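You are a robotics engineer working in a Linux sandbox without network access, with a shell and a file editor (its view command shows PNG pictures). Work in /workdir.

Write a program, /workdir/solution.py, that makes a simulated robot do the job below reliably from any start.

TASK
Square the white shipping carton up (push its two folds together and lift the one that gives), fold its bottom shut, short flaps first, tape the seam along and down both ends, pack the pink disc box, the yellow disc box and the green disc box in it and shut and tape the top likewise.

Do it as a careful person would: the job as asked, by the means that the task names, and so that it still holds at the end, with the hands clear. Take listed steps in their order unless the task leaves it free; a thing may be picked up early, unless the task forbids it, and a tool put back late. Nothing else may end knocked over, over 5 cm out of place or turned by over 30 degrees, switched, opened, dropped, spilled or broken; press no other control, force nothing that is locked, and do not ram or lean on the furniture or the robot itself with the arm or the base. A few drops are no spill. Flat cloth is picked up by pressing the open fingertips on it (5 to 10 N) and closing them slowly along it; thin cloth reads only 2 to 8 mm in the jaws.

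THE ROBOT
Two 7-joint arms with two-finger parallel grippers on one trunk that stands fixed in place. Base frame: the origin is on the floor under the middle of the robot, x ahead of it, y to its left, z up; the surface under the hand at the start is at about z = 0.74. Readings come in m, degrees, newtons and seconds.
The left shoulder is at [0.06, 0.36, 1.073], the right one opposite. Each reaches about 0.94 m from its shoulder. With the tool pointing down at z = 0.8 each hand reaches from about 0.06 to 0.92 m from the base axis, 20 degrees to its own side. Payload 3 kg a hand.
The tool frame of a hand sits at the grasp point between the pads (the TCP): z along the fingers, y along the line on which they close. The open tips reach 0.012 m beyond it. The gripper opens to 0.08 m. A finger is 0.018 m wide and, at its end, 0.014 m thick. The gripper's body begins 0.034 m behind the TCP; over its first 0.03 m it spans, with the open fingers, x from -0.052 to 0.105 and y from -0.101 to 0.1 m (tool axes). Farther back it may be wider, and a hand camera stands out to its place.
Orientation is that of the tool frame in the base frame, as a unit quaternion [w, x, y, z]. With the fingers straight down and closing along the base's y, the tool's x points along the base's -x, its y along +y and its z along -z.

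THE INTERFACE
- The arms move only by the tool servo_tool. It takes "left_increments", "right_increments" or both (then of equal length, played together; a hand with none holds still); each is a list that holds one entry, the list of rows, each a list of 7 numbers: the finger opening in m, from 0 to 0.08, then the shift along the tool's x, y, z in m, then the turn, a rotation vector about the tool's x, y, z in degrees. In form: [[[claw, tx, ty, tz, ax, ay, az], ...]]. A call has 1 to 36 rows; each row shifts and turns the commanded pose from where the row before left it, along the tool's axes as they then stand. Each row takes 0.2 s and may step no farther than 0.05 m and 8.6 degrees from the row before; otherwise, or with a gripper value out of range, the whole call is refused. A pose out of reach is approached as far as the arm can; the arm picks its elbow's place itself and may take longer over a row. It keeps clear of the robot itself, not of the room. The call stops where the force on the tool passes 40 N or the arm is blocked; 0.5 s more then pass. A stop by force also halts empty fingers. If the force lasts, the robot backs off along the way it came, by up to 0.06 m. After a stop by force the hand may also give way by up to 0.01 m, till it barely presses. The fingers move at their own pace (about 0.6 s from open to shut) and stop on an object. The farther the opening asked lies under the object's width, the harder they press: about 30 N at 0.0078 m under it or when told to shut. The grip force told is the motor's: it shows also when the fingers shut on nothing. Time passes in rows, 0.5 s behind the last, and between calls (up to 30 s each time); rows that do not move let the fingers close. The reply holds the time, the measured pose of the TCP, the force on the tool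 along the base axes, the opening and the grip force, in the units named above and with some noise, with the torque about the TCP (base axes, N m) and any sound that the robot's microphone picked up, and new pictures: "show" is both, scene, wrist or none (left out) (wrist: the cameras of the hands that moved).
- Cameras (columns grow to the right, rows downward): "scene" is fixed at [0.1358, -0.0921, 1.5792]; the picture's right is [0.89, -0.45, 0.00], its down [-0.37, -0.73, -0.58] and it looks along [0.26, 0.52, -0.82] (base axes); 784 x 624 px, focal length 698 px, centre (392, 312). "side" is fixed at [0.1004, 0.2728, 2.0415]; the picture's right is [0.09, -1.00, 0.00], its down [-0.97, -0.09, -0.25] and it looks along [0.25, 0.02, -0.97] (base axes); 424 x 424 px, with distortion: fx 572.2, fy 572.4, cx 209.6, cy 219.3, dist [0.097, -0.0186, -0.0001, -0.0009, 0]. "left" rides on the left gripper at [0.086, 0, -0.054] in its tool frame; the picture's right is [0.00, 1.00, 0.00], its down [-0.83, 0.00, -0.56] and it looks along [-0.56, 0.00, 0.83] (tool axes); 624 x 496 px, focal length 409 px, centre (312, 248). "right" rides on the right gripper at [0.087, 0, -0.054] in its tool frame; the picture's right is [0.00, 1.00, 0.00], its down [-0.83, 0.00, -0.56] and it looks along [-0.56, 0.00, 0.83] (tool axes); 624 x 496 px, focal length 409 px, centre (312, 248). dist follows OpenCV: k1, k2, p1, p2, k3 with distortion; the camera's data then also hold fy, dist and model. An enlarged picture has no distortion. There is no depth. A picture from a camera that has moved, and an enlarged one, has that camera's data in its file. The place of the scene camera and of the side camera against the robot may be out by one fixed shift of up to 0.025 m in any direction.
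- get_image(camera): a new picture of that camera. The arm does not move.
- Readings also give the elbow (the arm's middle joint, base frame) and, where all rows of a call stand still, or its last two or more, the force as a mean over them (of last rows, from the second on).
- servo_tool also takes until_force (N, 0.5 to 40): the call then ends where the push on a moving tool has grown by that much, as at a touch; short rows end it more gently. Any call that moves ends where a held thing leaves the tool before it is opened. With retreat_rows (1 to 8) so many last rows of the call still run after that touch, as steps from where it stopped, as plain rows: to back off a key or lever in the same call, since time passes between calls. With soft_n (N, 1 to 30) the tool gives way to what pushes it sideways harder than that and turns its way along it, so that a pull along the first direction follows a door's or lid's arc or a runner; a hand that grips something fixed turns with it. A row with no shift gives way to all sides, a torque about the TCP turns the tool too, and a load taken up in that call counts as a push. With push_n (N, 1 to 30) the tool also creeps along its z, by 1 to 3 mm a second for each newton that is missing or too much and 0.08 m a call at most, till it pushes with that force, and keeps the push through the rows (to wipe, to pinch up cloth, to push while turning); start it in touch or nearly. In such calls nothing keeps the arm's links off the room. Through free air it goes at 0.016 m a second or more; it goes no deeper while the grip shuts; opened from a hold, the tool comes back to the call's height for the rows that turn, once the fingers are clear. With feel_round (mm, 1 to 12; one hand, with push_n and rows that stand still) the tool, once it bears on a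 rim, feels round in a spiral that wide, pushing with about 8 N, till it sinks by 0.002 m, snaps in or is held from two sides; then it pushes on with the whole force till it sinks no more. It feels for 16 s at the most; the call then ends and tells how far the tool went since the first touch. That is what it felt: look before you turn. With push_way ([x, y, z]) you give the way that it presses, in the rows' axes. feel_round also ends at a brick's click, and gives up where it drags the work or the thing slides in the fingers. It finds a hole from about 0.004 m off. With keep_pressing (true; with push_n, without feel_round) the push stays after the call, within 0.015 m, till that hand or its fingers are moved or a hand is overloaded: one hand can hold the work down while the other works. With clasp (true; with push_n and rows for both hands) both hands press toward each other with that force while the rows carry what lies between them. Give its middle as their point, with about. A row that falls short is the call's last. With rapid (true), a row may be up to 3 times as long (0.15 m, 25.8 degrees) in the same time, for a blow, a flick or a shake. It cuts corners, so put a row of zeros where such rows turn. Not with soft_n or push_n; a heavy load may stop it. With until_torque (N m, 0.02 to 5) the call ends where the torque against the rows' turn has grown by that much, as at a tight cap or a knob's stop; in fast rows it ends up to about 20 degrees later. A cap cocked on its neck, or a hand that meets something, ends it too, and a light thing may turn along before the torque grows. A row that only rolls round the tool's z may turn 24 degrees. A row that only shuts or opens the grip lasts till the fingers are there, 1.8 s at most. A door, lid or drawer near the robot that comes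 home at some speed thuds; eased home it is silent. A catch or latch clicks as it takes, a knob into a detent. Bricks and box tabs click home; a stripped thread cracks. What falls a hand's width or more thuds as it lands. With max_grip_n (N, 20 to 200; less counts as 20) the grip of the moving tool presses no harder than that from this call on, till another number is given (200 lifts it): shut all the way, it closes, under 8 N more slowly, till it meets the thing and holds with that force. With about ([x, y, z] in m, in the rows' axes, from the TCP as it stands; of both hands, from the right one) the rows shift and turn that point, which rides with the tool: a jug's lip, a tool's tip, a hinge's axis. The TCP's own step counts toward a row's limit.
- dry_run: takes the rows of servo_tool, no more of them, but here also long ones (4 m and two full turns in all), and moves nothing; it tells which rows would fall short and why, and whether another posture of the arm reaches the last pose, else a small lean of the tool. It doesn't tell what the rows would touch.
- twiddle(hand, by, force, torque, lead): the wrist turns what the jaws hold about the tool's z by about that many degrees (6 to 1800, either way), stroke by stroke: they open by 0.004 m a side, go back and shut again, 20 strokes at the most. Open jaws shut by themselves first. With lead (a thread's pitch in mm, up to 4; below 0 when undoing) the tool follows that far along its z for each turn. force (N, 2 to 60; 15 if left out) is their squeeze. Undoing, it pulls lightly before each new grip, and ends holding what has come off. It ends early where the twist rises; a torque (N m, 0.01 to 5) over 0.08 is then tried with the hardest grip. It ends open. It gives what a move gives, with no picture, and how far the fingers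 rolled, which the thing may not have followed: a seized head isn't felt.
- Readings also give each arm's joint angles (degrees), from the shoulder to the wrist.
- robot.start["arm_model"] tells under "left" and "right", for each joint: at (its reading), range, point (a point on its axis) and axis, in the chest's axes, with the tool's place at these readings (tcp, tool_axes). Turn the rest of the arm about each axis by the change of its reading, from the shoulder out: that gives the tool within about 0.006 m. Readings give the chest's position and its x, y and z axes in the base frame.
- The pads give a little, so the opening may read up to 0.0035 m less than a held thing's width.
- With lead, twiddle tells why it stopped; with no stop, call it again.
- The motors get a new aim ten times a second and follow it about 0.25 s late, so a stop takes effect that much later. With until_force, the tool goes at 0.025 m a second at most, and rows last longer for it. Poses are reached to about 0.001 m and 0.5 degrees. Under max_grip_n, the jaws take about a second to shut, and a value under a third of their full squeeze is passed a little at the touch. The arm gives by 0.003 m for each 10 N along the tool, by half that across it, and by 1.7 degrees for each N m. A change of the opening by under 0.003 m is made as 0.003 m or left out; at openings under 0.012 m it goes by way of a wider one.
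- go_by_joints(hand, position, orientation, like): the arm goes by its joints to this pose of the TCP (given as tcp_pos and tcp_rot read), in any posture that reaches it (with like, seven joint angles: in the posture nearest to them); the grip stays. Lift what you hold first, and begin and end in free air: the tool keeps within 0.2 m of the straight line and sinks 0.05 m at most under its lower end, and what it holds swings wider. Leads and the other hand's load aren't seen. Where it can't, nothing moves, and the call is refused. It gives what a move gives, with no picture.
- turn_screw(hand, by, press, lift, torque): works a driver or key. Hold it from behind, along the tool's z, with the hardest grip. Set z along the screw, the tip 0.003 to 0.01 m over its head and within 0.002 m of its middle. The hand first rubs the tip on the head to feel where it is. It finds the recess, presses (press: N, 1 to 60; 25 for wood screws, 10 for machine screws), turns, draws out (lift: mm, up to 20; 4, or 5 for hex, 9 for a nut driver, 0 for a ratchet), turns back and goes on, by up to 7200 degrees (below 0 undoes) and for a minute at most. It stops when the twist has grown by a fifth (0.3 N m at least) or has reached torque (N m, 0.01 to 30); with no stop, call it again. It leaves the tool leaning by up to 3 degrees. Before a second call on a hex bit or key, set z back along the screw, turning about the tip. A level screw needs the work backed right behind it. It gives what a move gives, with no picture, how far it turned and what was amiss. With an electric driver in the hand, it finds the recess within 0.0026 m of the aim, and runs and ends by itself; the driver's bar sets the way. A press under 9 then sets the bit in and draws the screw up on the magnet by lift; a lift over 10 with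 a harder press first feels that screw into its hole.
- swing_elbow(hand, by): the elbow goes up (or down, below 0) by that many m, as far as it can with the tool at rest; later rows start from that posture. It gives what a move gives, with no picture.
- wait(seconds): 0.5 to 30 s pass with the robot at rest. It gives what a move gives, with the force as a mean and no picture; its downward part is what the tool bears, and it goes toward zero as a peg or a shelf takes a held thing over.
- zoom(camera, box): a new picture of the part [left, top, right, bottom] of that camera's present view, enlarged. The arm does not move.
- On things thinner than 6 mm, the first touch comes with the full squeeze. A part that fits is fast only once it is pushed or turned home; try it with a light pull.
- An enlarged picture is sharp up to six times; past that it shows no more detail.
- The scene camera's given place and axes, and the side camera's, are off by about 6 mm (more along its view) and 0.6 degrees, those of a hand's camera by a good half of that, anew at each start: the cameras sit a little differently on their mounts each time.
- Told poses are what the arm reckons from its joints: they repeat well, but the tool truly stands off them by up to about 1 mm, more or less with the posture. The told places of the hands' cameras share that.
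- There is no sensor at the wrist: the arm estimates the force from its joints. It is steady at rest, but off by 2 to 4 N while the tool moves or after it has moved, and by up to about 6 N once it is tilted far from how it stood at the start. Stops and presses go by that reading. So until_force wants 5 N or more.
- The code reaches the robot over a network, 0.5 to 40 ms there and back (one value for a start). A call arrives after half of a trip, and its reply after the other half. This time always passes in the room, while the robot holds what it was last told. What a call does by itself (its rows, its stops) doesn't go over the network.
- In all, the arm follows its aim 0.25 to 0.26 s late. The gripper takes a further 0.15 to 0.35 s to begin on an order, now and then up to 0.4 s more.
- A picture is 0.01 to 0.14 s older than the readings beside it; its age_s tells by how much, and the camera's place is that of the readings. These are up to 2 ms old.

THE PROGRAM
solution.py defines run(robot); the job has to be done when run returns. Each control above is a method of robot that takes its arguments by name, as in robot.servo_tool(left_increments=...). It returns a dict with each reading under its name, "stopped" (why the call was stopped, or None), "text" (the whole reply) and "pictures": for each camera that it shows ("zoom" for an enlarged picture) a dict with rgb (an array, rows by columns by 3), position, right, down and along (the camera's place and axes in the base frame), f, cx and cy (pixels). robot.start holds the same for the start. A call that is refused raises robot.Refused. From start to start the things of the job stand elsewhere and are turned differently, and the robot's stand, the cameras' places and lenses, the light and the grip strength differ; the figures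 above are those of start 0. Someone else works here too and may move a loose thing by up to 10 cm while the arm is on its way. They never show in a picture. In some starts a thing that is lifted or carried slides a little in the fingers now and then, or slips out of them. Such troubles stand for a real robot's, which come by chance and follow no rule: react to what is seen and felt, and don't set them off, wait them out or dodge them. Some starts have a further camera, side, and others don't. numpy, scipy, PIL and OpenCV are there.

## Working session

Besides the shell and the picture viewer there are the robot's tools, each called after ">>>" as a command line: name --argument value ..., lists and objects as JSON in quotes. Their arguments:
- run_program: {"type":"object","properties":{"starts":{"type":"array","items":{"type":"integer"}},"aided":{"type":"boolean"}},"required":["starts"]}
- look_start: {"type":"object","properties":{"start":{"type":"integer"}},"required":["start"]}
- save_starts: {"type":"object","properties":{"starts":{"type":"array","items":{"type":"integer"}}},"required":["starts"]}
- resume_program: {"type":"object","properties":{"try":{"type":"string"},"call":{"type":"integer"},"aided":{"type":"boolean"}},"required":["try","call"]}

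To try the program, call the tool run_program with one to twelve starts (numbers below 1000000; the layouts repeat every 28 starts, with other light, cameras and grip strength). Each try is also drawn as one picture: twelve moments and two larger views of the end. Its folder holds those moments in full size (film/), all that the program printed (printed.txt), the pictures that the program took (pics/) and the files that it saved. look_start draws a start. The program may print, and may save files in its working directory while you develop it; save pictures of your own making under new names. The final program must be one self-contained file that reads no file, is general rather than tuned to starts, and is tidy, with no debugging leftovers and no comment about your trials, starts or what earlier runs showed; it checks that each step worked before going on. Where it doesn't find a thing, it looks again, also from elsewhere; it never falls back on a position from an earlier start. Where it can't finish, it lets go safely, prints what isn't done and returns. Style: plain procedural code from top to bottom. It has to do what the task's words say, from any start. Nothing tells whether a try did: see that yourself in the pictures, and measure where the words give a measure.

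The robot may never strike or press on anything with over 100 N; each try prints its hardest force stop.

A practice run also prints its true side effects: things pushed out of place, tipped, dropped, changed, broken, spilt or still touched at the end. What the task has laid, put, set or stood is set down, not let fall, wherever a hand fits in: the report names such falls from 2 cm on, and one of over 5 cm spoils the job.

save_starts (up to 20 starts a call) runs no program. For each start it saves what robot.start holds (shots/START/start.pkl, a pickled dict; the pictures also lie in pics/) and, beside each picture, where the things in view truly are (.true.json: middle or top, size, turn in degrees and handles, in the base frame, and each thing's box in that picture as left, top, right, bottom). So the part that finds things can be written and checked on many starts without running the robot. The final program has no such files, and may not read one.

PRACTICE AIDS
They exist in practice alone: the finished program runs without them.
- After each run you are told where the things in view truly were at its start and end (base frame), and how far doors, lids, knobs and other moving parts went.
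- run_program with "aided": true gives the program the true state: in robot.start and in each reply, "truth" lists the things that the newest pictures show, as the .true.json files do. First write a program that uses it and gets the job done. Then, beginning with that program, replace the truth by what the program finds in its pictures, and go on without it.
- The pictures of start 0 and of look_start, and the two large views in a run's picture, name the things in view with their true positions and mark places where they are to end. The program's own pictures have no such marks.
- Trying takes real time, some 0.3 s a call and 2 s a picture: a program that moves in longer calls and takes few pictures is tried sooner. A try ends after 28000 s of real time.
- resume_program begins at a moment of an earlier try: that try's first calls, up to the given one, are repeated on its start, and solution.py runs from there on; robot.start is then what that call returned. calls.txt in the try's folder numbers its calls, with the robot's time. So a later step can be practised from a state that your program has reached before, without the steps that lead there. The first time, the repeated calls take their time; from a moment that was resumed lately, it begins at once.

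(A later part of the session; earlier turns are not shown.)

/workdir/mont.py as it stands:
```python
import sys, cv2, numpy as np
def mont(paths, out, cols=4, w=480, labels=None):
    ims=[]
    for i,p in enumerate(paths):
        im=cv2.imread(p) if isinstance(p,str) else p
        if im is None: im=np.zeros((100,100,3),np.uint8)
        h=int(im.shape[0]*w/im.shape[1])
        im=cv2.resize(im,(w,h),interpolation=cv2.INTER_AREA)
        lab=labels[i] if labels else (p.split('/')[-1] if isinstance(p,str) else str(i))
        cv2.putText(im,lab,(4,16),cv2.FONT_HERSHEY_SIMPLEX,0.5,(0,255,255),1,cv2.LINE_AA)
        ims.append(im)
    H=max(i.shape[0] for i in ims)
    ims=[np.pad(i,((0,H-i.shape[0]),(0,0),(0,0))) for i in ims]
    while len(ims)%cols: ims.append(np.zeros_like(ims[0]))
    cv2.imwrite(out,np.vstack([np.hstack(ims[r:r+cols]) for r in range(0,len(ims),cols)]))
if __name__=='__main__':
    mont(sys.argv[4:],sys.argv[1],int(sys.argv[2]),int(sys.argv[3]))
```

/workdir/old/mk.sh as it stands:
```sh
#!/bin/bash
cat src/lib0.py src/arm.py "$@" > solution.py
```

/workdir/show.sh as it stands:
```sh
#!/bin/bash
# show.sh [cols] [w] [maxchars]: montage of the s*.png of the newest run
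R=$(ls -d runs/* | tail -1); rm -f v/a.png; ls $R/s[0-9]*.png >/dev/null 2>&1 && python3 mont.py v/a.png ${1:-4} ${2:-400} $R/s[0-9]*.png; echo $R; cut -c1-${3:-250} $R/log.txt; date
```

>>> resume_program --try "060_start6" --call 132 --aided true

```text
start 6: the program ran to its end; ended at 341 s after 18 calls; force stops 1, the hardest at 40 N; side effects: order left bottom is still touched; order back bottom is still touched; order right bottom is still touched; picture: runs/061_start6/film.png
truly, at the start (base frame, m): white shipping carton middle [0.515, 0.251, 0.741], turned -8.0 degrees; disc box middle [0.685, 0.446, 0.778], turned -130.0 degrees; white shipping carton inside top [0.509, 0.206, 0.813], turned -8.0 degrees; disc box middle [0.575, 0.428, 0.778], turned -130.0 degrees; disc box middle [0.475, 0.501, 0.778], turned -166.0 degrees; white shipping carton left top flap middle [0.497, 0.336, 0.747], turned to 0.0 degrees (shut 90.0, open 0.0); white shipping carton left wall middle [0.485, 0.255, 0.747], turned to 2.0 degrees (shut 90.0, open 0.0); white shipping carton front top flap middle [0.527, 0.335, 0.742], turned to 0.0 degrees (shut 90.0, open 0.0); white shipping carton left bottom flap middle [0.473, 0.174, 0.747], turned to 0.0 degrees (shut 90.0, open 0.0); white shipping carton front bottom flap middle [0.503, 0.166, 0.741], turned to 0.0 degrees (shut 90.0, open 0.0); red tape gun middle [0.626, -0.115, 0.769], turned 23.0 degrees; white shipping carton back bottom flap middle [0.641, 0.146, 0.75], turned to 0.0 degrees (shut 90.0, open 0.0); white shipping carton right bottom flap middle [0.671, 0.145, 0.744], turned to -0.0 degrees (shut 90.0, open 0.0); white shipping carton back wall middle [0.653, 0.231, 0.75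], turned to 178.0 degrees (shut 90.0, open 0.0); white shipping carton right wall middle [0.683, 0.226, 0.744], turned to 2.0 degrees (shut 90.0, open 0.0); white shipping carton back top flap middle [0.666, 0.315, 0.75], turned to 0.0 degrees (shut 90.0, open 0.0)
truly, at the end (base frame, m): white shipping carton middle [0.477, 0.187, 0.86], turned -170.0 degrees; disc box middle [0.685, 0.446, 0.778], turned -130.0 degrees; white shipping carton inside top [0.489, 0.117, 0.905], turned -170.0 degrees; disc box middle [0.575, 0.428, 0.778], turned -130.0 degrees; disc box middle [0.475, 0.501, 0.778], turned -166.0 degrees; white shipping carton back bottom flap middle [0.5, 0.07, 0.936], turned to 42.8 degrees (shut 90.0, open 0.0); white shipping carton front bottom flap middle [0.477, 0.188, 0.946], turned to -1.4 degrees (shut 90.0, open 0.0); white shipping carton left bottom flap middle [0.556, 0.128, 0.904], turned to 95.4 degrees (shut 90.0, open 0.0); white shipping carton right bottom flap middle [0.425, 0.106, 0.903], turned to 95.6 degrees (shut 90.0, open 0.0); white shipping carton back wall middle [0.504, 0.047, 0.86], turned to 89.2 degrees (shut 90.0, open 0.0); white shipping carton left wall middle [0.59, 0.135, 0.86], turned to 90.8 degrees (shut 90.0, open 0.0); white shipping carton right wall middle [0.39, 0.099, 0.86], turned to 90.8 degrees (shut 90.0, open 0.0); white shipping carton front top flap middle [0.477, 0.184, 0.775], turned to 4.7 degrees (shut 90.0, open 0.0); white shipping carton left top flap middle [0.59, 0.135, 0.778], turned to 0.0 degrees (shut 90.0, open 0.0); white shipping carton back top flap middle [0.504, 0.047, 0.775], turned to 0.7 degrees (shut 90.0, open 0.0); white shipping carton right top flap middle [0.391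, 0.099, 0.778], turned to 1.2 degrees (shut 90.0, open 0.0)
truly, parts that move: white shipping carton left top flap turns from 90 (shut) to 0 (open) degrees: 0 at the start, 0 to 0 on the way, 0 at the end; white shipping carton left wall turns from 90 (shut) to 0 (open) degrees: 2 at the start, 2 to 131.4 on the way, 90.8 at the end; white shipping carton front top flap turns from 90 (shut) to 0 (open) degrees: 0 at the start, 0 to 5.1 on the way, 4.7 at the end; white shipping carton left bottom flap turns from 90 (shut) to 0 (open) degrees: 0 at the start, 0 to 108.5 on the way, 95.4 at the end; white shipping carton front bottom flap turns from 90 (shut) to 0 (open) degrees: 0 at the start, -1.5 to 0.2 on the way, -1.4 at the end; white shipping carton back bottom flap turns from 90 (shut) to 0 (open) degrees: 0 at the start, -1.6 to 42.8 on the way, 42.8 at the end; white shipping carton right bottom flap turns from 90 (shut) to 0 (open) degrees: -0 at the start, -0 to 109.2 on the way, 95.6 at the end; white shipping carton back wall turns from 90 (shut) to 0 (open) degrees: 178 at the start, 48.6 to 178 on the way, 89.2 at the end
```

```bash
cd /workdir; ./show.sh 3 460
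```

```text
runs/061_start6
[free] t=330.8 | L p=486,146,971 e=1,0,-1 F=1,-1,-1 | R p=511,2,987 e=-1,1,-1 F=-2,2,-1
[keep] t=333.7 | L p=487,145,916 e=1,-1,0 F=-1,-2,1 | R p=511,2,987 e=-1,1,-1 F=-2,1,-1
[r0] t=336.1 | L p=487,146,916 e=1,-1,0 F=-2,-2,1 | R p=505,32,987 e=0,-1,-1 F=-2,0,-1
   <r> bbf=3 lbf=95 rbf=96 rw=91 | C 478,182,860 yaw -170 tilt 90
[r1] t=337.6 | L p=487,146,916 e=1,-1,0 F=-1,-2,1 | R p=504,44,983 e=0,0,4 F=-2,0,10
   <r> bbf=14 lbf=95 rbf=96 rw=91 | C 478,182,860 yaw -170 tilt 90
[r2] t=339.4 | L p=486,147,916 e=1,0,0 F=-2,1,2 | R p=502,55,969 e=0,-1,0 F=-2,-3,1
   <r> bbf=24 lbf=96 rbf=96 rw=91 ftf=5 | C 477,188,860 yaw -170 tilt 90
[r3] t=341.1 | L p=486,146,916 e=1,-1,0 F=-2,0,2 | R p=500,68,955 e=0,0,2 F=-1,0,4
   <r> bbf=43 lbf=95 rbf=96 rw=91 ftf=5 | C 477,187,860 yaw -170 tilt 90
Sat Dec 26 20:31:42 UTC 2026
```

View /workdir/v/a.png

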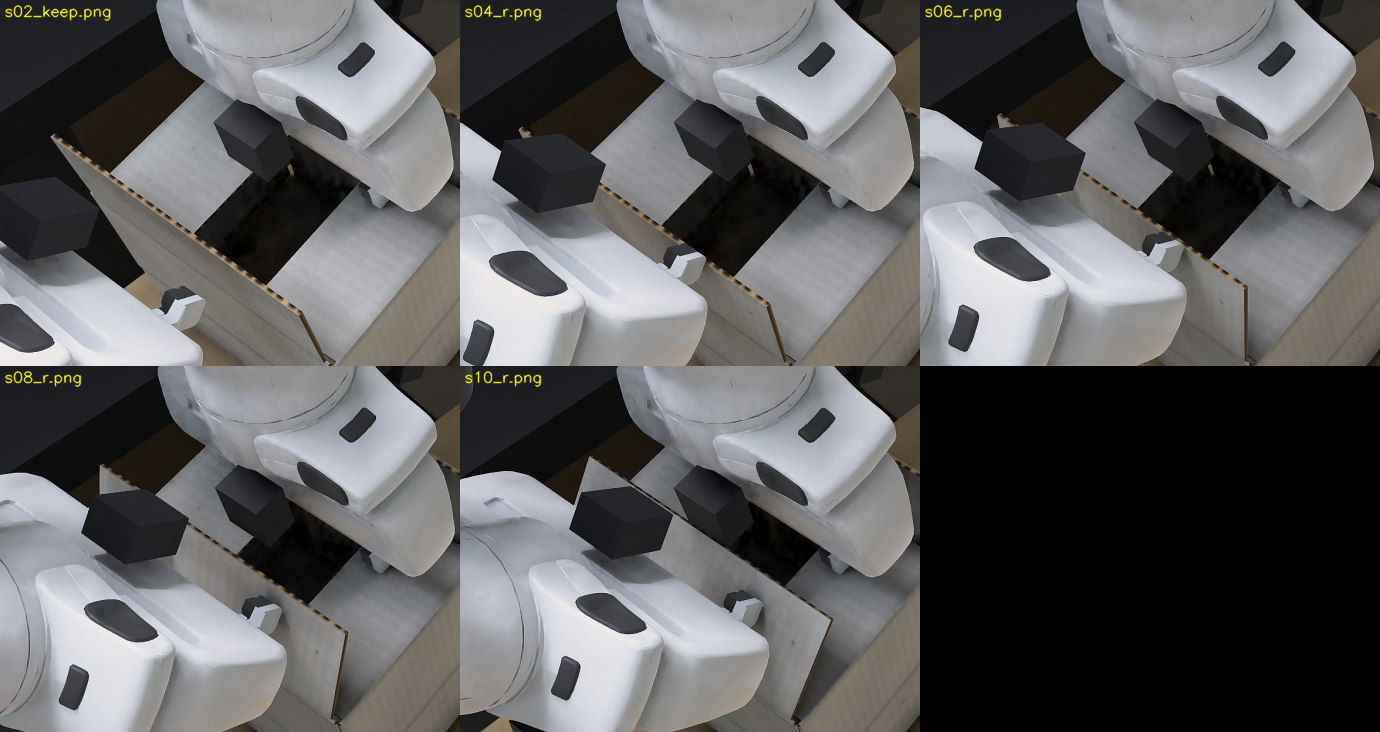

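```bash
cd /workdir; ls; wc -l src/*.py; cat b.sh mk.sh rep.sh show.sh
```

```text
__pycache__
b.sh
geo.py
gv.py
kin.py
lay.py
mk.sh
mont.py
off.py
old
ortho.py
pics
rep.sh
runs
shots
show.sh
solution.py
src
start0
t1.py
t2.py
t3.py
t4.py
t5.py
t6.py
t7.py
t8.py
t9.py
v
vis.py
    1 src/_r.py
  405 src/core.py
   87 src/dev.py
  114 src/find.py
  442 src/job.py
  150 src/paths.py
  207 src/room.py
  333 src/see.py
   31 src/truth.py
   15 src/x1.py
   11 src/x2.py
 1796 total
#!/bin/bash
# b.sh [folder step] [last]: builds solution.py, for a fresh or a resumed run
if [ -n "$2" ]; then echo "RESUME=('$1',$2); LAST=${3:-99}" > src/_r.py; grep "^== $2 " runs/$1/log.txt; else echo "RESUME=None; LAST=${1:-99}" > src/_r.py; fi
./mk.sh src/see.py src/paths.py src/room.py src/find.py src/job.py src/_r.py src/x1.py
#!/bin/bash
cat src/core.py src/dev.py "$@" > solution.py; python3 -m py_compile solution.py
#!/bin/bash
# rep.sh [run number]: the troubles in each try of the newest (or that) run
N=${1:-$(ls runs | tail -1 | cut -c1-3)}
for d in $(ls -dv runs/${N}_*); do echo "## $d: $(grep -E '^(DONE|FAILED)' $d/log.txt) $(grep '^==' $d/log.txt | tail -1 | cut -c1-60)"; grep -E "SNAG|!!|shift|<snag>" $d/log.txt | cut -c1-${2:-170} | head -${3:-8}; done; date
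#!/bin/bash
# show.sh [cols] [w] [maxchars]: montage of the s*.png of the newest run
R=$(ls -d runs/* | tail -1); rm -f v/a.png; ls $R/s[0-9]*.png >/dev/null 2>&1 && python3 mont.py v/a.png ${1:-4} ${2:-400} $R/s[0-9]*.png; echo $R; cut -c1-${3:-250} $R/log.txt; date
```

```bash
cd /workdir; cat src/core.py
```

```text
import itertools
import re

import cv2
import numpy as np
from scipy.spatial import cKDTree
from scipy.spatial.transform import Rotation

X, Y, Z = np.eye(3)
HANDS = ('left', 'right')
SIDE = {'left': 1, 'right': -1}
TABLE, TALLEST = 0.74, 1.01
TIP = np.array([0, 0, 0.012])
EYE = np.array([0.0865, 0, -0.054])
S = {}


class Snag(Exception):
    """A step did not work out."""


# ---------------------------------------------------------------- geometry

def sin(degrees):
    return np.sin(np.radians(degrees))


def cos(degrees):
    return np.cos(np.radians(degrees))


def unit(v):
    return np.array(v, float) / np.linalg.norm(v)


def rot(axis, degrees):
    return Rotation.from_rotvec(unit(axis) * np.radians(degrees)).as_matrix()


def heading(degrees):
    return np.array([cos(degrees), sin(degrees), 0])


def azimuth(v):
    return np.degrees(np.arctan2(v[1], v[0]))


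def wrap(degrees, period=360):
    return (degrees + period / 2) % period - period / 2


def turn_between(R0, R1):
    return Rotation.from_matrix(R0.T @ R1).as_rotvec(degrees=True)


def frame(z, x):
    """Axes with this z, and x as near to the given one as can be."""
    z = unit(z)
    x = unit(x - z * (x @ z))
    return np.column_stack([x, np.cross(z, x), z])


def leaning(way, degrees):
    """The direction that leans from straight down toward a level way."""
    return way * sin(degrees) - Z * cos(degrees)


def tip_at(point, R, opening, tip=TIP):
    """The hand pose that puts a point of the fingers (tool axes) at a place."""
    return point - R @ np.array(tip), R, opening


def raised(pose, by):
    return (pose[0] + by * Z,) + tuple(pose[1:])


def between(start, path, step, turn):
    """The poses at even steps from start through each pose of the path, as a list per leg."""
    legs = []
    for end in path:
        by = turn_between(start[1], end[1])
        count = int(np.ceil(max(np.linalg.norm(end[0] - start[0]) / step, np.linalg.norm(by) / turn, 1e-6) - 1e-9))
        legs.append((start, end, by, max(count, 1)))
        start = end
    return legs


def along(leg, share):
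    start, end, by, _ = leg
    return start[0] + (end[0] - start[0]) * share, start[1] @ Rotation.from_rotvec(by * share, degrees=True).as_matrix()


# ---------------------------------------------------------------- moving the hands

def measured(hand):
    w, x, y, z = S['reply'][hand + '_tcp_rot']
    return np.array(S['reply'][hand + '_tcp_pos']), Rotation.from_quat([x, y, z, w]).as_matrix()


def force(hand):
    return np.array(S['reply'][hand + '_ft_force'])


def jaws(hand):
    return S['reply'][hand + '_gripper_width']


def joints(hand):
    return np.array(S['reply'][hand + '_joint angles'], float)


def take_reply(reply):
    S['reply'] = reply
    for line in re.findall(r'heard: (.*)', reply['text']):
        S['heard'] += re.findall(r'[a-z]+', line)
    return reply


def sync(hand):
    S[hand] = measured(hand) + (S[hand][2],)


def servo(left=None, right=None, step=0.04, turn=8, hold=0, **options):
    """Leads the hands through their poses (place, axes, opening), leg by leg together. Tells why it stopped."""
    paths = {h: p if isinstance(p, list) else [p] for h, p in zip(HANDS, (left, right)) if p is not None}
    count = max(len(p) for p in paths.values())
    legs = {h: between(S[h], p + p[-1:] * (count - len(p)), step, turn) for h, p in paths.items()}
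    poses = {h: [S[h]] for h in paths}
    for k in range(count):
        rows = max(legs[h][k][3] for h in paths)
        for h in paths:
            poses[h] += [along(legs[h][k], (i + 1) / rows) + (legs[h][k][1][2],) for i in range(rows)]
    for h in paths:
        poses[h] += poses[h][-1:] * hold
    for first in range(0, len(poses[h]) - 1, 36):
        rows = {}
        for h in paths:
            part = poses[h][first:first + 37]
            rows[h + '_increments'] = [[[float(v) for v in (b[2], *(a[1].T @ (b[0] - a[0])), *turn_between(a[1], b[1]))]
                                        for a, b in zip(part, part[1:])]]
            S[h] = part[-1]
        reply = take_reply(S['robot'].servo_tool(**rows, **options))
        trace(paths)
        if reply['stopped'] or 'commanded pose' in reply['text'] or 'push_n' in options:
            for h in paths:
                sync(h)
        if reply['stopped']:
            return reply['stopped']
    return None


def work(left=None, right=None, **options):
    """A move that may touch things, and must get to its end."""
    stopped = servo(left, right, **options)
    if stopped:
        raise Snag('a move was stopped: ' + stopped)


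def move(left=None, right=None, **options):
    """A move through free air; what it misses its end by is made good."""
    work(left, right, **options)
    for hand, path in zip(HANDS, (left, right)):
        for attempt in range(3):
            aim, (place, axes) = S[hand], measured(hand)
            if path is None or np.linalg.norm(aim[0] - place) < 0.002 and np.linalg.norm(turn_between(aim[1], axes)) < 0.8:
                break
            if attempt == 2:
                if np.linalg.norm(aim[0] - place) > 0.01:
                    sync(hand)
                    raise Snag('the %s hand does not reach its place' % hand)
            else:
                sync(hand)
                work(**{hand: aim}, step=0.02, turn=4, hold=1)


def shifted(hand, by):
    return (S[hand][0] + by,) + S[hand][1:]


def set_jaws(hand, opening):
    work(**{hand: S[hand][:2] + (opening,)}, hold=3)
    return jaws(hand)


def pause(seconds):
    take_reply(S['robot'].wait(seconds=seconds))


# ---------------------------------------------------------------- choosing the arms' postures

BALL_RADII = np.array([.075, .075, .065, .065, .065, .065, .05, .05, .05, .06, .055, .055, .055, .038, .038, .038, .028, .02])
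HAND_BALLS = 13
TOOL_BALLS = np.array([[0, 0, -.245], [0, 0, -.2], [0, 0, -.15], [0, -.068, -.07], [0, 0, -.07], [0, .068, -.07],
                       [.093, 0, -.068], [0, 0, -.005]])


def arm_chain(hand, Q):
    """Tool places, tool axes, joint points and joint axes for a batch of joint readings."""
    model = S['arms'][hand]
    R, t, points, axes = np.tile(np.eye(3), (len(Q), 1, 1)), np.tile(S['chest'], (len(Q), 1)), [], []
    for i in range(7):
        axis, point = unit(model['axis'][i]), np.array(model['point'][i])
        points.append(R @ point + t)
        axes.append(R @ axis)
        Ri = Rotation.from_rotvec((Q[:, i:i + 1] - model['at'][i]) * axis, degrees=True).as_matrix()
        t, R = t + np.einsum('nij,nj->ni', R, point - Ri @ point), R @ Ri
    return R @ np.array(model['tcp']) + t, R @ np.array(model['tool_axes']).T, np.stack(points, 1), np.stack(axes, 1)


def arm_balls(hand, Q):
    """The middles of the balls that cover the arm, from the upper arm to the fingers."""
    p, R, points, axes = arm_chain(hand, Q)
    shoulder, upper, elbow, wrist = (points[:, i] for i in (1, 2, 3, 4))
    balls = [(shoulder + upper) / 2, upper, elbow + 0.05 * axes[:, 3], elbow - 0.05 * axes[:, 3]]
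    forearm = SIDE[hand] * axes[:, 4]
    balls += [wrist + back * forearm for back in (0.3, 0.2)]
    balls += [wrist + back * forearm - 0.085 * axes[:, 5] for back in (0.13, 0.06, 0)] + [wrist]
    return np.concatenate([np.stack(balls, 1), p[:, None] + TOOL_BALLS @ R.transpose(0, 2, 1)], 1)


def arm_solve(hand, Q, place, axes, rounds):
    """Moves each posture to the pose by the least joint motion, as the servo does."""
    for left in range(rounds, -1, -1):
        p, R, points, joint_axes = arm_chain(hand, Q)
        miss = np.hstack([place - p, 0.3 * Rotation.from_matrix(axes @ R.transpose(0, 2, 1)).as_rotvec()])
        if not left:
            return Q, np.linalg.norm(miss, axis=1)
        J = np.concatenate([np.cross(joint_axes, p[:, None] - points), 0.3 * joint_axes], 2)
        dq = (J @ np.linalg.solve(J.transpose(0, 2, 1) @ J + 1e-4 * np.eye(6), miss[..., None]))[..., 0]
        Q = Q + np.degrees(dq / np.maximum(1, np.abs(dq).max(1, keepdims=True) / 0.4))


def shortfall(room, wanted):
    return np.clip(1 - room / wanted, 0, None) ** 2


def posture_cost(hand, Q, other):
    """Grows near the joints' ends, the room's wall, the things on the table and the other arm's balls."""
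    low, high = np.array(S['arms'][hand]['range']).T
    low[3] = 25
    margin = np.minimum(Q - low, high - Q)
    cost = shortfall(margin, 25).sum(1) + 20 * (margin.min(1) < 2) + 0.5 * (Q[:, 2] / 90) ** 2
    balls = arm_balls(hand, Q)
    normal, distance = S['wall']
    to_wall = distance - balls @ normal - BALL_RADII
    cost += 6 * shortfall(to_wall[:, :10].min(1), 0.05) + shortfall(to_wall[:, 10:].min(1), 0.03) + 20 * (to_wall.min(1) < 0.002)
    cost += 3 * shortfall((balls[..., 2] - BALL_RADII)[:, :HAND_BALLS].min(1) - TABLE - 0.08, 0.05)
    cost += 0.3 * shortfall(balls[:, 2:4, 2].mean(1) - 1.0, 0.3)
    gaps = np.linalg.norm(balls[:, :, None] - other, axis=3) - BALL_RADII[:, None] - BALL_RADII
    gaps[..., HAND_BALLS:, HAND_BALLS:] = 1
    return cost + 4 * shortfall(gaps.min((1, 2)), 0.06)


def follow(hand, Q, path, other):
    """The worst cost of each posture as the servo leads it along the path, and the postures at the path's poses.
    The other arm's balls are given for each pose, or once if it stands still."""
    other = np.broadcast_to(other, (len(path),) + other.shape[1:])
    worst, track = posture_cost(hand, Q, other[0]), [Q]
    for k, leg in enumerate(between(path[0], path[1:], 0.04, 10)):
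        for i in range(leg[3]):
            share, before = (i + 1) / leg[3], Q
            Q, miss = arm_solve(hand, Q, *along(leg, share), 3)
            jump = np.clip(np.abs(Q - before).max(1) / 22 - 1, 0, None)
            cost = posture_cost(hand, Q, other[k] * (1 - share) + other[k + 1] * share)
            worst = np.maximum(worst, cost + 1000 * miss * (miss > 0.001) + 3 * jump)
        track.append(Q)
    return worst, np.stack(track, 1)


def postures(hand, pose):
    """A spread of the postures that reach a pose."""
    low, high = np.array(S['arms'][hand]['range']).T
    spread = (-60, -30, 0, 30, 60)
    Q = np.array([joints(hand)] + [[a, 25, b, 120, c, 55, 0] for a in spread for b in spread for c in (-110, -40, 40, 110)])
    twist = Rotation.from_matrix(arm_chain(hand, Q)[1].transpose(0, 2, 1) @ pose[1]).as_quat()
    Q[:, 6] -= SIDE[hand] * np.degrees(2 * np.arctan2(twist[:, 2], twist[:, 3]))
    Q, miss = arm_solve(hand, Q, pose[0], pose[1], 20)
    Q = wrap(Q - (low + high) / 2) + (low + high) / 2
    Q = Q[(miss < 0.001) & (Q > low).all(1) & (Q < high).all(1)]
    return Q[np.unique(np.round(Q / 8), axis=0, return_index=True)[1]]


def other_arm(hand):
    other = HANDS[hand == 'left']
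    return arm_balls(other, joints(other)[None])


def plan(hand, path, other):
    """The ways to get over the path's first pose, the best first: (rank, postures along the path, whether by the joints)."""
    path = [above(path[0])] + path
    now, standing, Q = joints(hand)[None], other_arm(hand), postures(hand, path[0])
    at_rest = posture_cost(hand, now, standing[0])[0]
    way, track = follow(hand, now, [S[hand], path[0]], standing)
    start, ways = measured(hand)[0], np.zeros(len(Q))
    for share in np.linspace(0.1, 0.9, 7) if len(Q) else ():
        midway = now + (Q - now) * share
        place = arm_chain(hand, midway)[0]
        stray = np.linalg.norm(place - start - (path[0][0] - start) * share, axis=1)
        sunk = min(start[2], path[0][0][2]) - place[:, 2]
        ways = np.maximum(ways, posture_cost(hand, midway, standing[0]) + 2 * (stray > 0.18) + 2 * (sunk > 0.045))
    effort = np.append(0.25 + 0.07 * (np.abs(Q - now)[:, :6].sum(1) / 90) ** 2, 0)
    cost, tracks = follow(hand, np.vstack([Q, track[:, -1]]), path, other)
    rank = cost + effort + 0.7 * np.clip(np.append(ways, way) - np.maximum(cost, at_rest), 0, None)
    return [(rank[k], tracks[k], k < len(Q)) for k in np.argsort(rank) if rank[k] < 15]


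def clear_height(axes):
    """How high the tool must be, turned this way, for the whole hand to pass over all that stands on the table."""
    return TALLEST + 0.07 - ((TOOL_BALLS @ axes.T)[:, 2] - BALL_RADII[-len(TOOL_BALLS):]).min()


def above(pose):
    return raised(pose, max(0, clear_height(pose[1]) - pose[0][2]))


def rise(*hands):
    low = {h: above(S[h]) for h in hands if above(S[h])[0][2] > S[h][0][2] + 0.005}
    if low:
        work(**low)


def travel(hand, pose, ways):
    """Takes the first of these ways that the robot will go. Gives the postures planned from there on."""
    x, y, z, w = Rotation.from_matrix(pose[1]).as_quat()
    for rank, track, by_joints in ways[:6]:
        if by_joints:
            try:
                reply = take_reply(S['robot'].go_by_joints(hand=hand, position=pose[0].tolist(), like=track[0].tolist(),
                                                           orientation=[float(v) for v in (w, x, y, z)]))
            except S['robot'].Refused:
                continue
            sync(hand)
            if reply['stopped']:
                raise Snag('a move was stopped: ' + reply['stopped'])
        move(**{hand: pose})
        trace_plan(hand, rank, by_joints, track)
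        return track
    raise Snag('the %s arm has no posture for the next move' % hand)


def reach(hand, path):
    """Takes the hand over the path's first pose, in a posture that suits the whole path."""
    rise(hand)
    travel(hand, above(path[0]), plan(hand, path, other_arm(hand)))


def reach_both(*choices):
    """Likewise for both hands and two paths that are gone in step. Of several such pairs it takes the easiest, and tells which."""
    rise(*HANDS)
    found = []
    for k, (left, right) in enumerate(choices):
        leaving = np.vstack([other_arm('left')] + [other_arm('left') - 5 * Y] * len(left))
        for way in plan('left', left, leaving)[:4]:
            found += [(way[0] + second[0], k, way) for second in plan('right', right, arm_balls('left', way[1]))[:1]]
    if not found:
        raise Snag('the arms have no postures for the next move')
    found.sort(key=lambda entry: entry[0])
    best = found[0][1]
    left, right = choices[best]
    track = travel('left', above(left[0]), [way for _, k, way in found if k == best])
    travel('right', above(right[0]), plan('right', right, arm_balls('left', track)))
    return best


def looking(target, way, slope, distance):
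    """The hand pose whose camera sees the target along a level way, so many degrees downward."""
    axes = frame(leaning(way, 56 - slope), -way)
    return target - distance * leaning(way, 90 - slope) - axes @ EYE, axes, 0.08


def reach_one_of(hand, paths):
    """Takes the hand over the first pose of the first path that is easy for the arm, or else of the easiest. Tells which."""
    rise(hand)
    found = []
    for k, path in enumerate(paths):
        found += [(ways[0][0] + 0.2 * k, k, ways) for ways in [plan(hand, path, other_arm(hand))] if ways]
        if found and found[-1][0] < 1.5:
            break
    if not found:
        raise Snag('the %s arm has no posture for the next move' % hand)
    _, best, ways = min(found, key=lambda entry: entry[:2])
    travel(hand, above(paths[best][0]), ways)
    return best


def park(*hands, back=0):
    """Each hand goes to its own side, from where it looks at the work; so much farther back if the other needs the room."""
    rise(*hands)
    x, y, yaw = S['work']
    for hand in sorted(hands, reverse=True):
        views = [(55, 54, 0.46), (40, 50, 0.48), (25, 42, 0.52), (15, 35, 0.6)]
        reach_one_of(hand, [[looking(np.array([x, y, TABLE + 0.14]), heading(yaw - aside * SIDE[hand]), slope - 50 * back, distance + back)]
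                            for aside, slope, distance in views])


def make_way(hand):
    park(HANDS[hand == 'left'], back=0.14)


def begin(robot):
    S.update(robot=robot, arms=robot.start['arm_model'], chest=np.array(robot.start['chest position']),
             heard=[], casts={}, mounts=np.zeros((2, 6)), at={}, held={})
    take_reply(robot.start)
    for hand in HANDS:
        S[hand] = measured(hand) + (min(jaws(hand), 0.08),)
```

```bash
cd /workdir; cat src/paths.py
```

```text
# ---------------------------------------------------------------- the hands' paths, for a carton that lies or stands at a pose

def smooth(keys, steps):
    """The rows of keys, with so many put between them that no column changes by more than its step."""
    keys, rows = np.array(keys, float), []
    for a, b in zip(keys, keys[1:]):
        count = max(1, int(np.ceil((np.abs(b - a) / steps).max())))
        rows += [a + (b - a) * (i + 1) / count for i in range(count)]
    return [keys[0]] + rows


def site(pose, height=0.0):
    """The point so high over a pose, and the ways ahead and to the left there."""
    return placed(height * Z, pose), heading(pose[2]), heading(pose[2] + 90)


def rim_height(packed):
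    return DEPTH + (0.001 if packed else FLAP)


def fold_poses(flat, opened, lean, squeeze, shift):
    """Both hands on the folds, the sleeve opened and its lower long wall leaning by so many degrees on the edge that stays down."""
    middle, _, left = site(flat)
    apex = middle + (shift - 0.03) * left
    first = apex + (0.2 * cos(lean) - squeeze / 2) * left + (0.2 * sin(lean) + 0.004) * Z
    second = apex - (0.14 * cos(opened - lean) - squeeze / 2) * left + (0.14 * sin(opened - lean) + 0.003) * Z
    return (tip_at(first, frame(leaning(-left, max(0, opened - lean - 22)), -left), 0.04, (0.009, 0, 0.0085)),
            tip_at(second, frame(leaning(left, max(0, lean - 48)), -left), 0.04, (-0.009, 0, 0.005)))


def fold_paths(flat, keys, steps=(4, 3, 0.0033, 0.01)):
    return [list(path) for path in zip(*(fold_poses(flat, *key) for key in smooth(keys, steps)))]


OPENING = [(2, 0, -0.02, 0), (2, 0, 0.02, 0), (6, 0, 0.026, 0), (12, 0, 0.022, 0), (20, 0, 0.016, 0), (45, 25, 0.01, 0),
           (90, 53, 0.004, 0.02), (128, 68, 0.003, 0.04)]
EASING = [OPENING[-1], (105, 72, 0.002, 0.1), (85, 72, 0, 0.12), (72, 70, -0.004, 0.12)]


def standing_path(lying, place, shut):
    """The right hand pinches a long flap of the lying carton, and turns it up about its middle on the way to its place."""
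    middle, ahead, left = site(lying, LENGTH * cos(lying[3]))
    up = rot(ahead, -lying[3]) @ Z
    pinch = middle - WIDTH * left + 0.062 * up - (DEPTH / 2 + FLAP - 0.018) * ahead
    grip = frame(ahead * cos(25) - up * sin(25), up)

    def carried(share, height):
        turn = rot(Z, wrap(place[2] - lying[2]) * share) @ rot(left, 90 * share) @ rot(ahead, lying[3] * share)
        centre = middle + (site(place)[0] - middle) * share
        return np.array([*centre[:2], TABLE + height]) + turn @ (pinch - middle), turn @ grip, 0.0

    def lowest(share):
        return LENGTH * cos(90 * share) + (rim_height(shut) - DEPTH / 2) * sin(90 * share)

    swing = [carried(0, lowest(0) + 0.025)] + [carried(s, lowest(s) + 0.025) for s in np.linspace(0.1, 1, 10)]
    return [(pinch - 0.05 * ahead, grip, 0.06), (pinch, grip, 0.06)] + swing + [carried(1, lowest(1))]


def short_flap_path(pose, packed, end, deepest):
    """Shut fingers behind the short flap at an end. The hand is turned so that its camera misses the long flap."""
    rim, ahead, _ = site(pose, rim_height(packed) - 0.0035)
    inward, path = -end * ahead, []
    aside = np.cross(inward, Z)
    for angle in range(-20, deepest + 1, 5):
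        axes = rot(aside, 15 + 15 * np.clip(angle / 90, 0, 1)) @ frame(-Z, aside * cos(24) - inward * sin(24))
        flap, behind = sin(angle) * inward + cos(angle) * Z, sin(angle) * Z - cos(angle) * inward
        path.append(tip_at(rim - LENGTH * inward + 0.05 * flap + 0.016 * behind + 0.01 * aside, axes, 0.0, (0, 0, 0.003)))
    return path


LONG_FLAP_WAY = [(0.002, 0.069), (0.014, 0.061), (0.026, 0.05), (0.038, 0.035), (0.046, 0.022), (0.048, 0.0085)]
SPREAD_FLAP_WAY = [(-0.09, 0.032), (-0.055, 0.032), (-0.035, 0.048), (-0.016, 0.062)]
SPREADING_WAY = [(0.017, 0.052), (0, 0.051), (-0.02, 0.045), (-0.035, 0.031), (-0.045, 0.01), (-0.045, -0.014)]


def long_flap_paths(pose, packed, spread):
    """The left hand's pose on the short flaps with its way from there, and each hand's way over its long flap."""
    rim, _, left = site(pose, rim_height(packed))
    way = (SPREAD_FLAP_WAY if spread else [(-0.03, 0.069)]) + LONG_FLAP_WAY
    lefts, rights = ([tip_at(rim + (WIDTH - inward) * out + height * Z, frame(leaning(-out, 45), out), 0.08)
                      for inward, height in way] for out in (left, -left))
    keeping = tip_at(rim + 0.038 * left - 0.006 * Z, frame(-Z, left), 0.08)
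    return [keeping, raised(keeping, 0.1), raised(lefts[0], 0.11 - way[0][1])], lefts, rights


def spreading_paths(pose):
    rim, _, left = site(pose, rim_height(True))
    return [[tip_at(rim + (WIDTH - inward) * out + height * Z, frame(leaning(-out, 15), out), 0.0)
             for inward, height in SPREADING_WAY] for out in (left, -left)]


ROLLER = np.array([0.141, -0.0505, 0.029])
GRIP = np.array([-0.035, -0.0185, 0.031]), frame(leaning(X, 12), -X)
DOWN = -0.048


def gun_grasp(gun, opening):
    return placed(GRIP[0], gun), rot(Z, gun[2]) @ GRIP[1], opening


def rolling(top, ahead, way, height, lean):
    """The hand pose that puts the roller's axle so far toward the seam's near end and so high over it, the gun leaning that way."""
    right = np.cross(ahead, Z)
    axes = rot(right, lean) @ np.column_stack([-Z, ahead, right])
    return top - way * ahead + height * Z + axes @ (GRIP[0] - ROLLER), axes @ GRIP[1], 0.0


def taping_path(pose, packed):
    """The right hand's way in outline, in step with holding_path."""
    top, ahead, _ = site(pose, rim_height(packed) + 0.0015)
    keys = [(-0.13, DOWN, -8), (-0.1, 0.01, -8)] + [(0, 0.01, -18)] * 6
    return [rolling(top, ahead, *key) for key in keys + [(0.1, 0.01, 36), (0.12, -0.01, 56), (0.115, DOWN, 56), (0.115, DOWN, 30)]]


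def holding_path(pose, packed):
    """The left hand presses astride the seam at its near end, and later, out of the gun's way, beside the tape."""
    top, ahead, left = site(pose, rim_height(packed) - 0.0025)
    near = tip_at(top - 0.075 * ahead, frame(-Z, -ahead), 0.045)
    side = tip_at(top + 0.03 * ahead + 0.052 * left, frame(leaning(-left, 40), left), 0.05, (0.009, 0, 0.012))
    return [near, raised(near, 0.06), (near[0] + 0.08 * Z + 0.17 * left + 0.02 * ahead, near[1], 0.05),
            (side[0] + 0.08 * Z + 0.08 * left,) + side[1:], raised(side, 0.02), side]


def clasp_poses(pose, place, tilt, lift, press):
    """Both hands with the edge of a pad on a long wall, as only the pads grip card; their other fingers are over the shut end.
    The carton is tilted toward its far end by so many degrees, and as far on its way to the place."""
    at = np.array(pose[:3]) + np.r_[np.subtract(place[:2], pose[:2]), wrap(place[2] - pose[2])] * tilt / 90
    middle, ahead, left = site(at, (DEPTH / 2 + FLAP) * cos(tilt) + (LENGTH + 0.0015) * sin(tilt) + lift)
    point, wrist = (rot(left, tilt) @ v for v in (0.022 * Z - 0.015 * ahead, sin(50) * Z - cos(50) * ahead))
    poses = []
    for inward in (-left, left):
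        R = frame(inward * cos(33) - wrist * sin(33), np.cross(wrist, left))
        poses.append(tip_at(middle + point + (press - WIDTH - 0.0015) * inward, R, 0.08, (0, -0.04 * np.sign(R[:, 1] @ wrist), 0.012)))
    return poses


def tipping_paths(pose, place, press):
    keys = [(tilt, 0.006) for tilt in range(0, 91, 10)] + [(90, -0.001)]
    return [list(path) for path in zip(*(clasp_poses(pose, place, *key, press) for key in keys))]


SLOTS = {'pink': (0.036, 0.027), 'yellow': (0.036, -0.027), 'green': (-0.036, 0)}
BOX_GRIP = 2 * BOX[2] - 0.005


def slot_pose(pose, slot):
    """The left hand holds a box, a little off its middle, on the carton's floor, with its camera inside the flaps."""
    return placed(np.array([*slot, 0.0062 + BOX_GRIP]), pose), frame(-Z, -np.sign(slot[0]) * heading(pose[2])), 0.0
```

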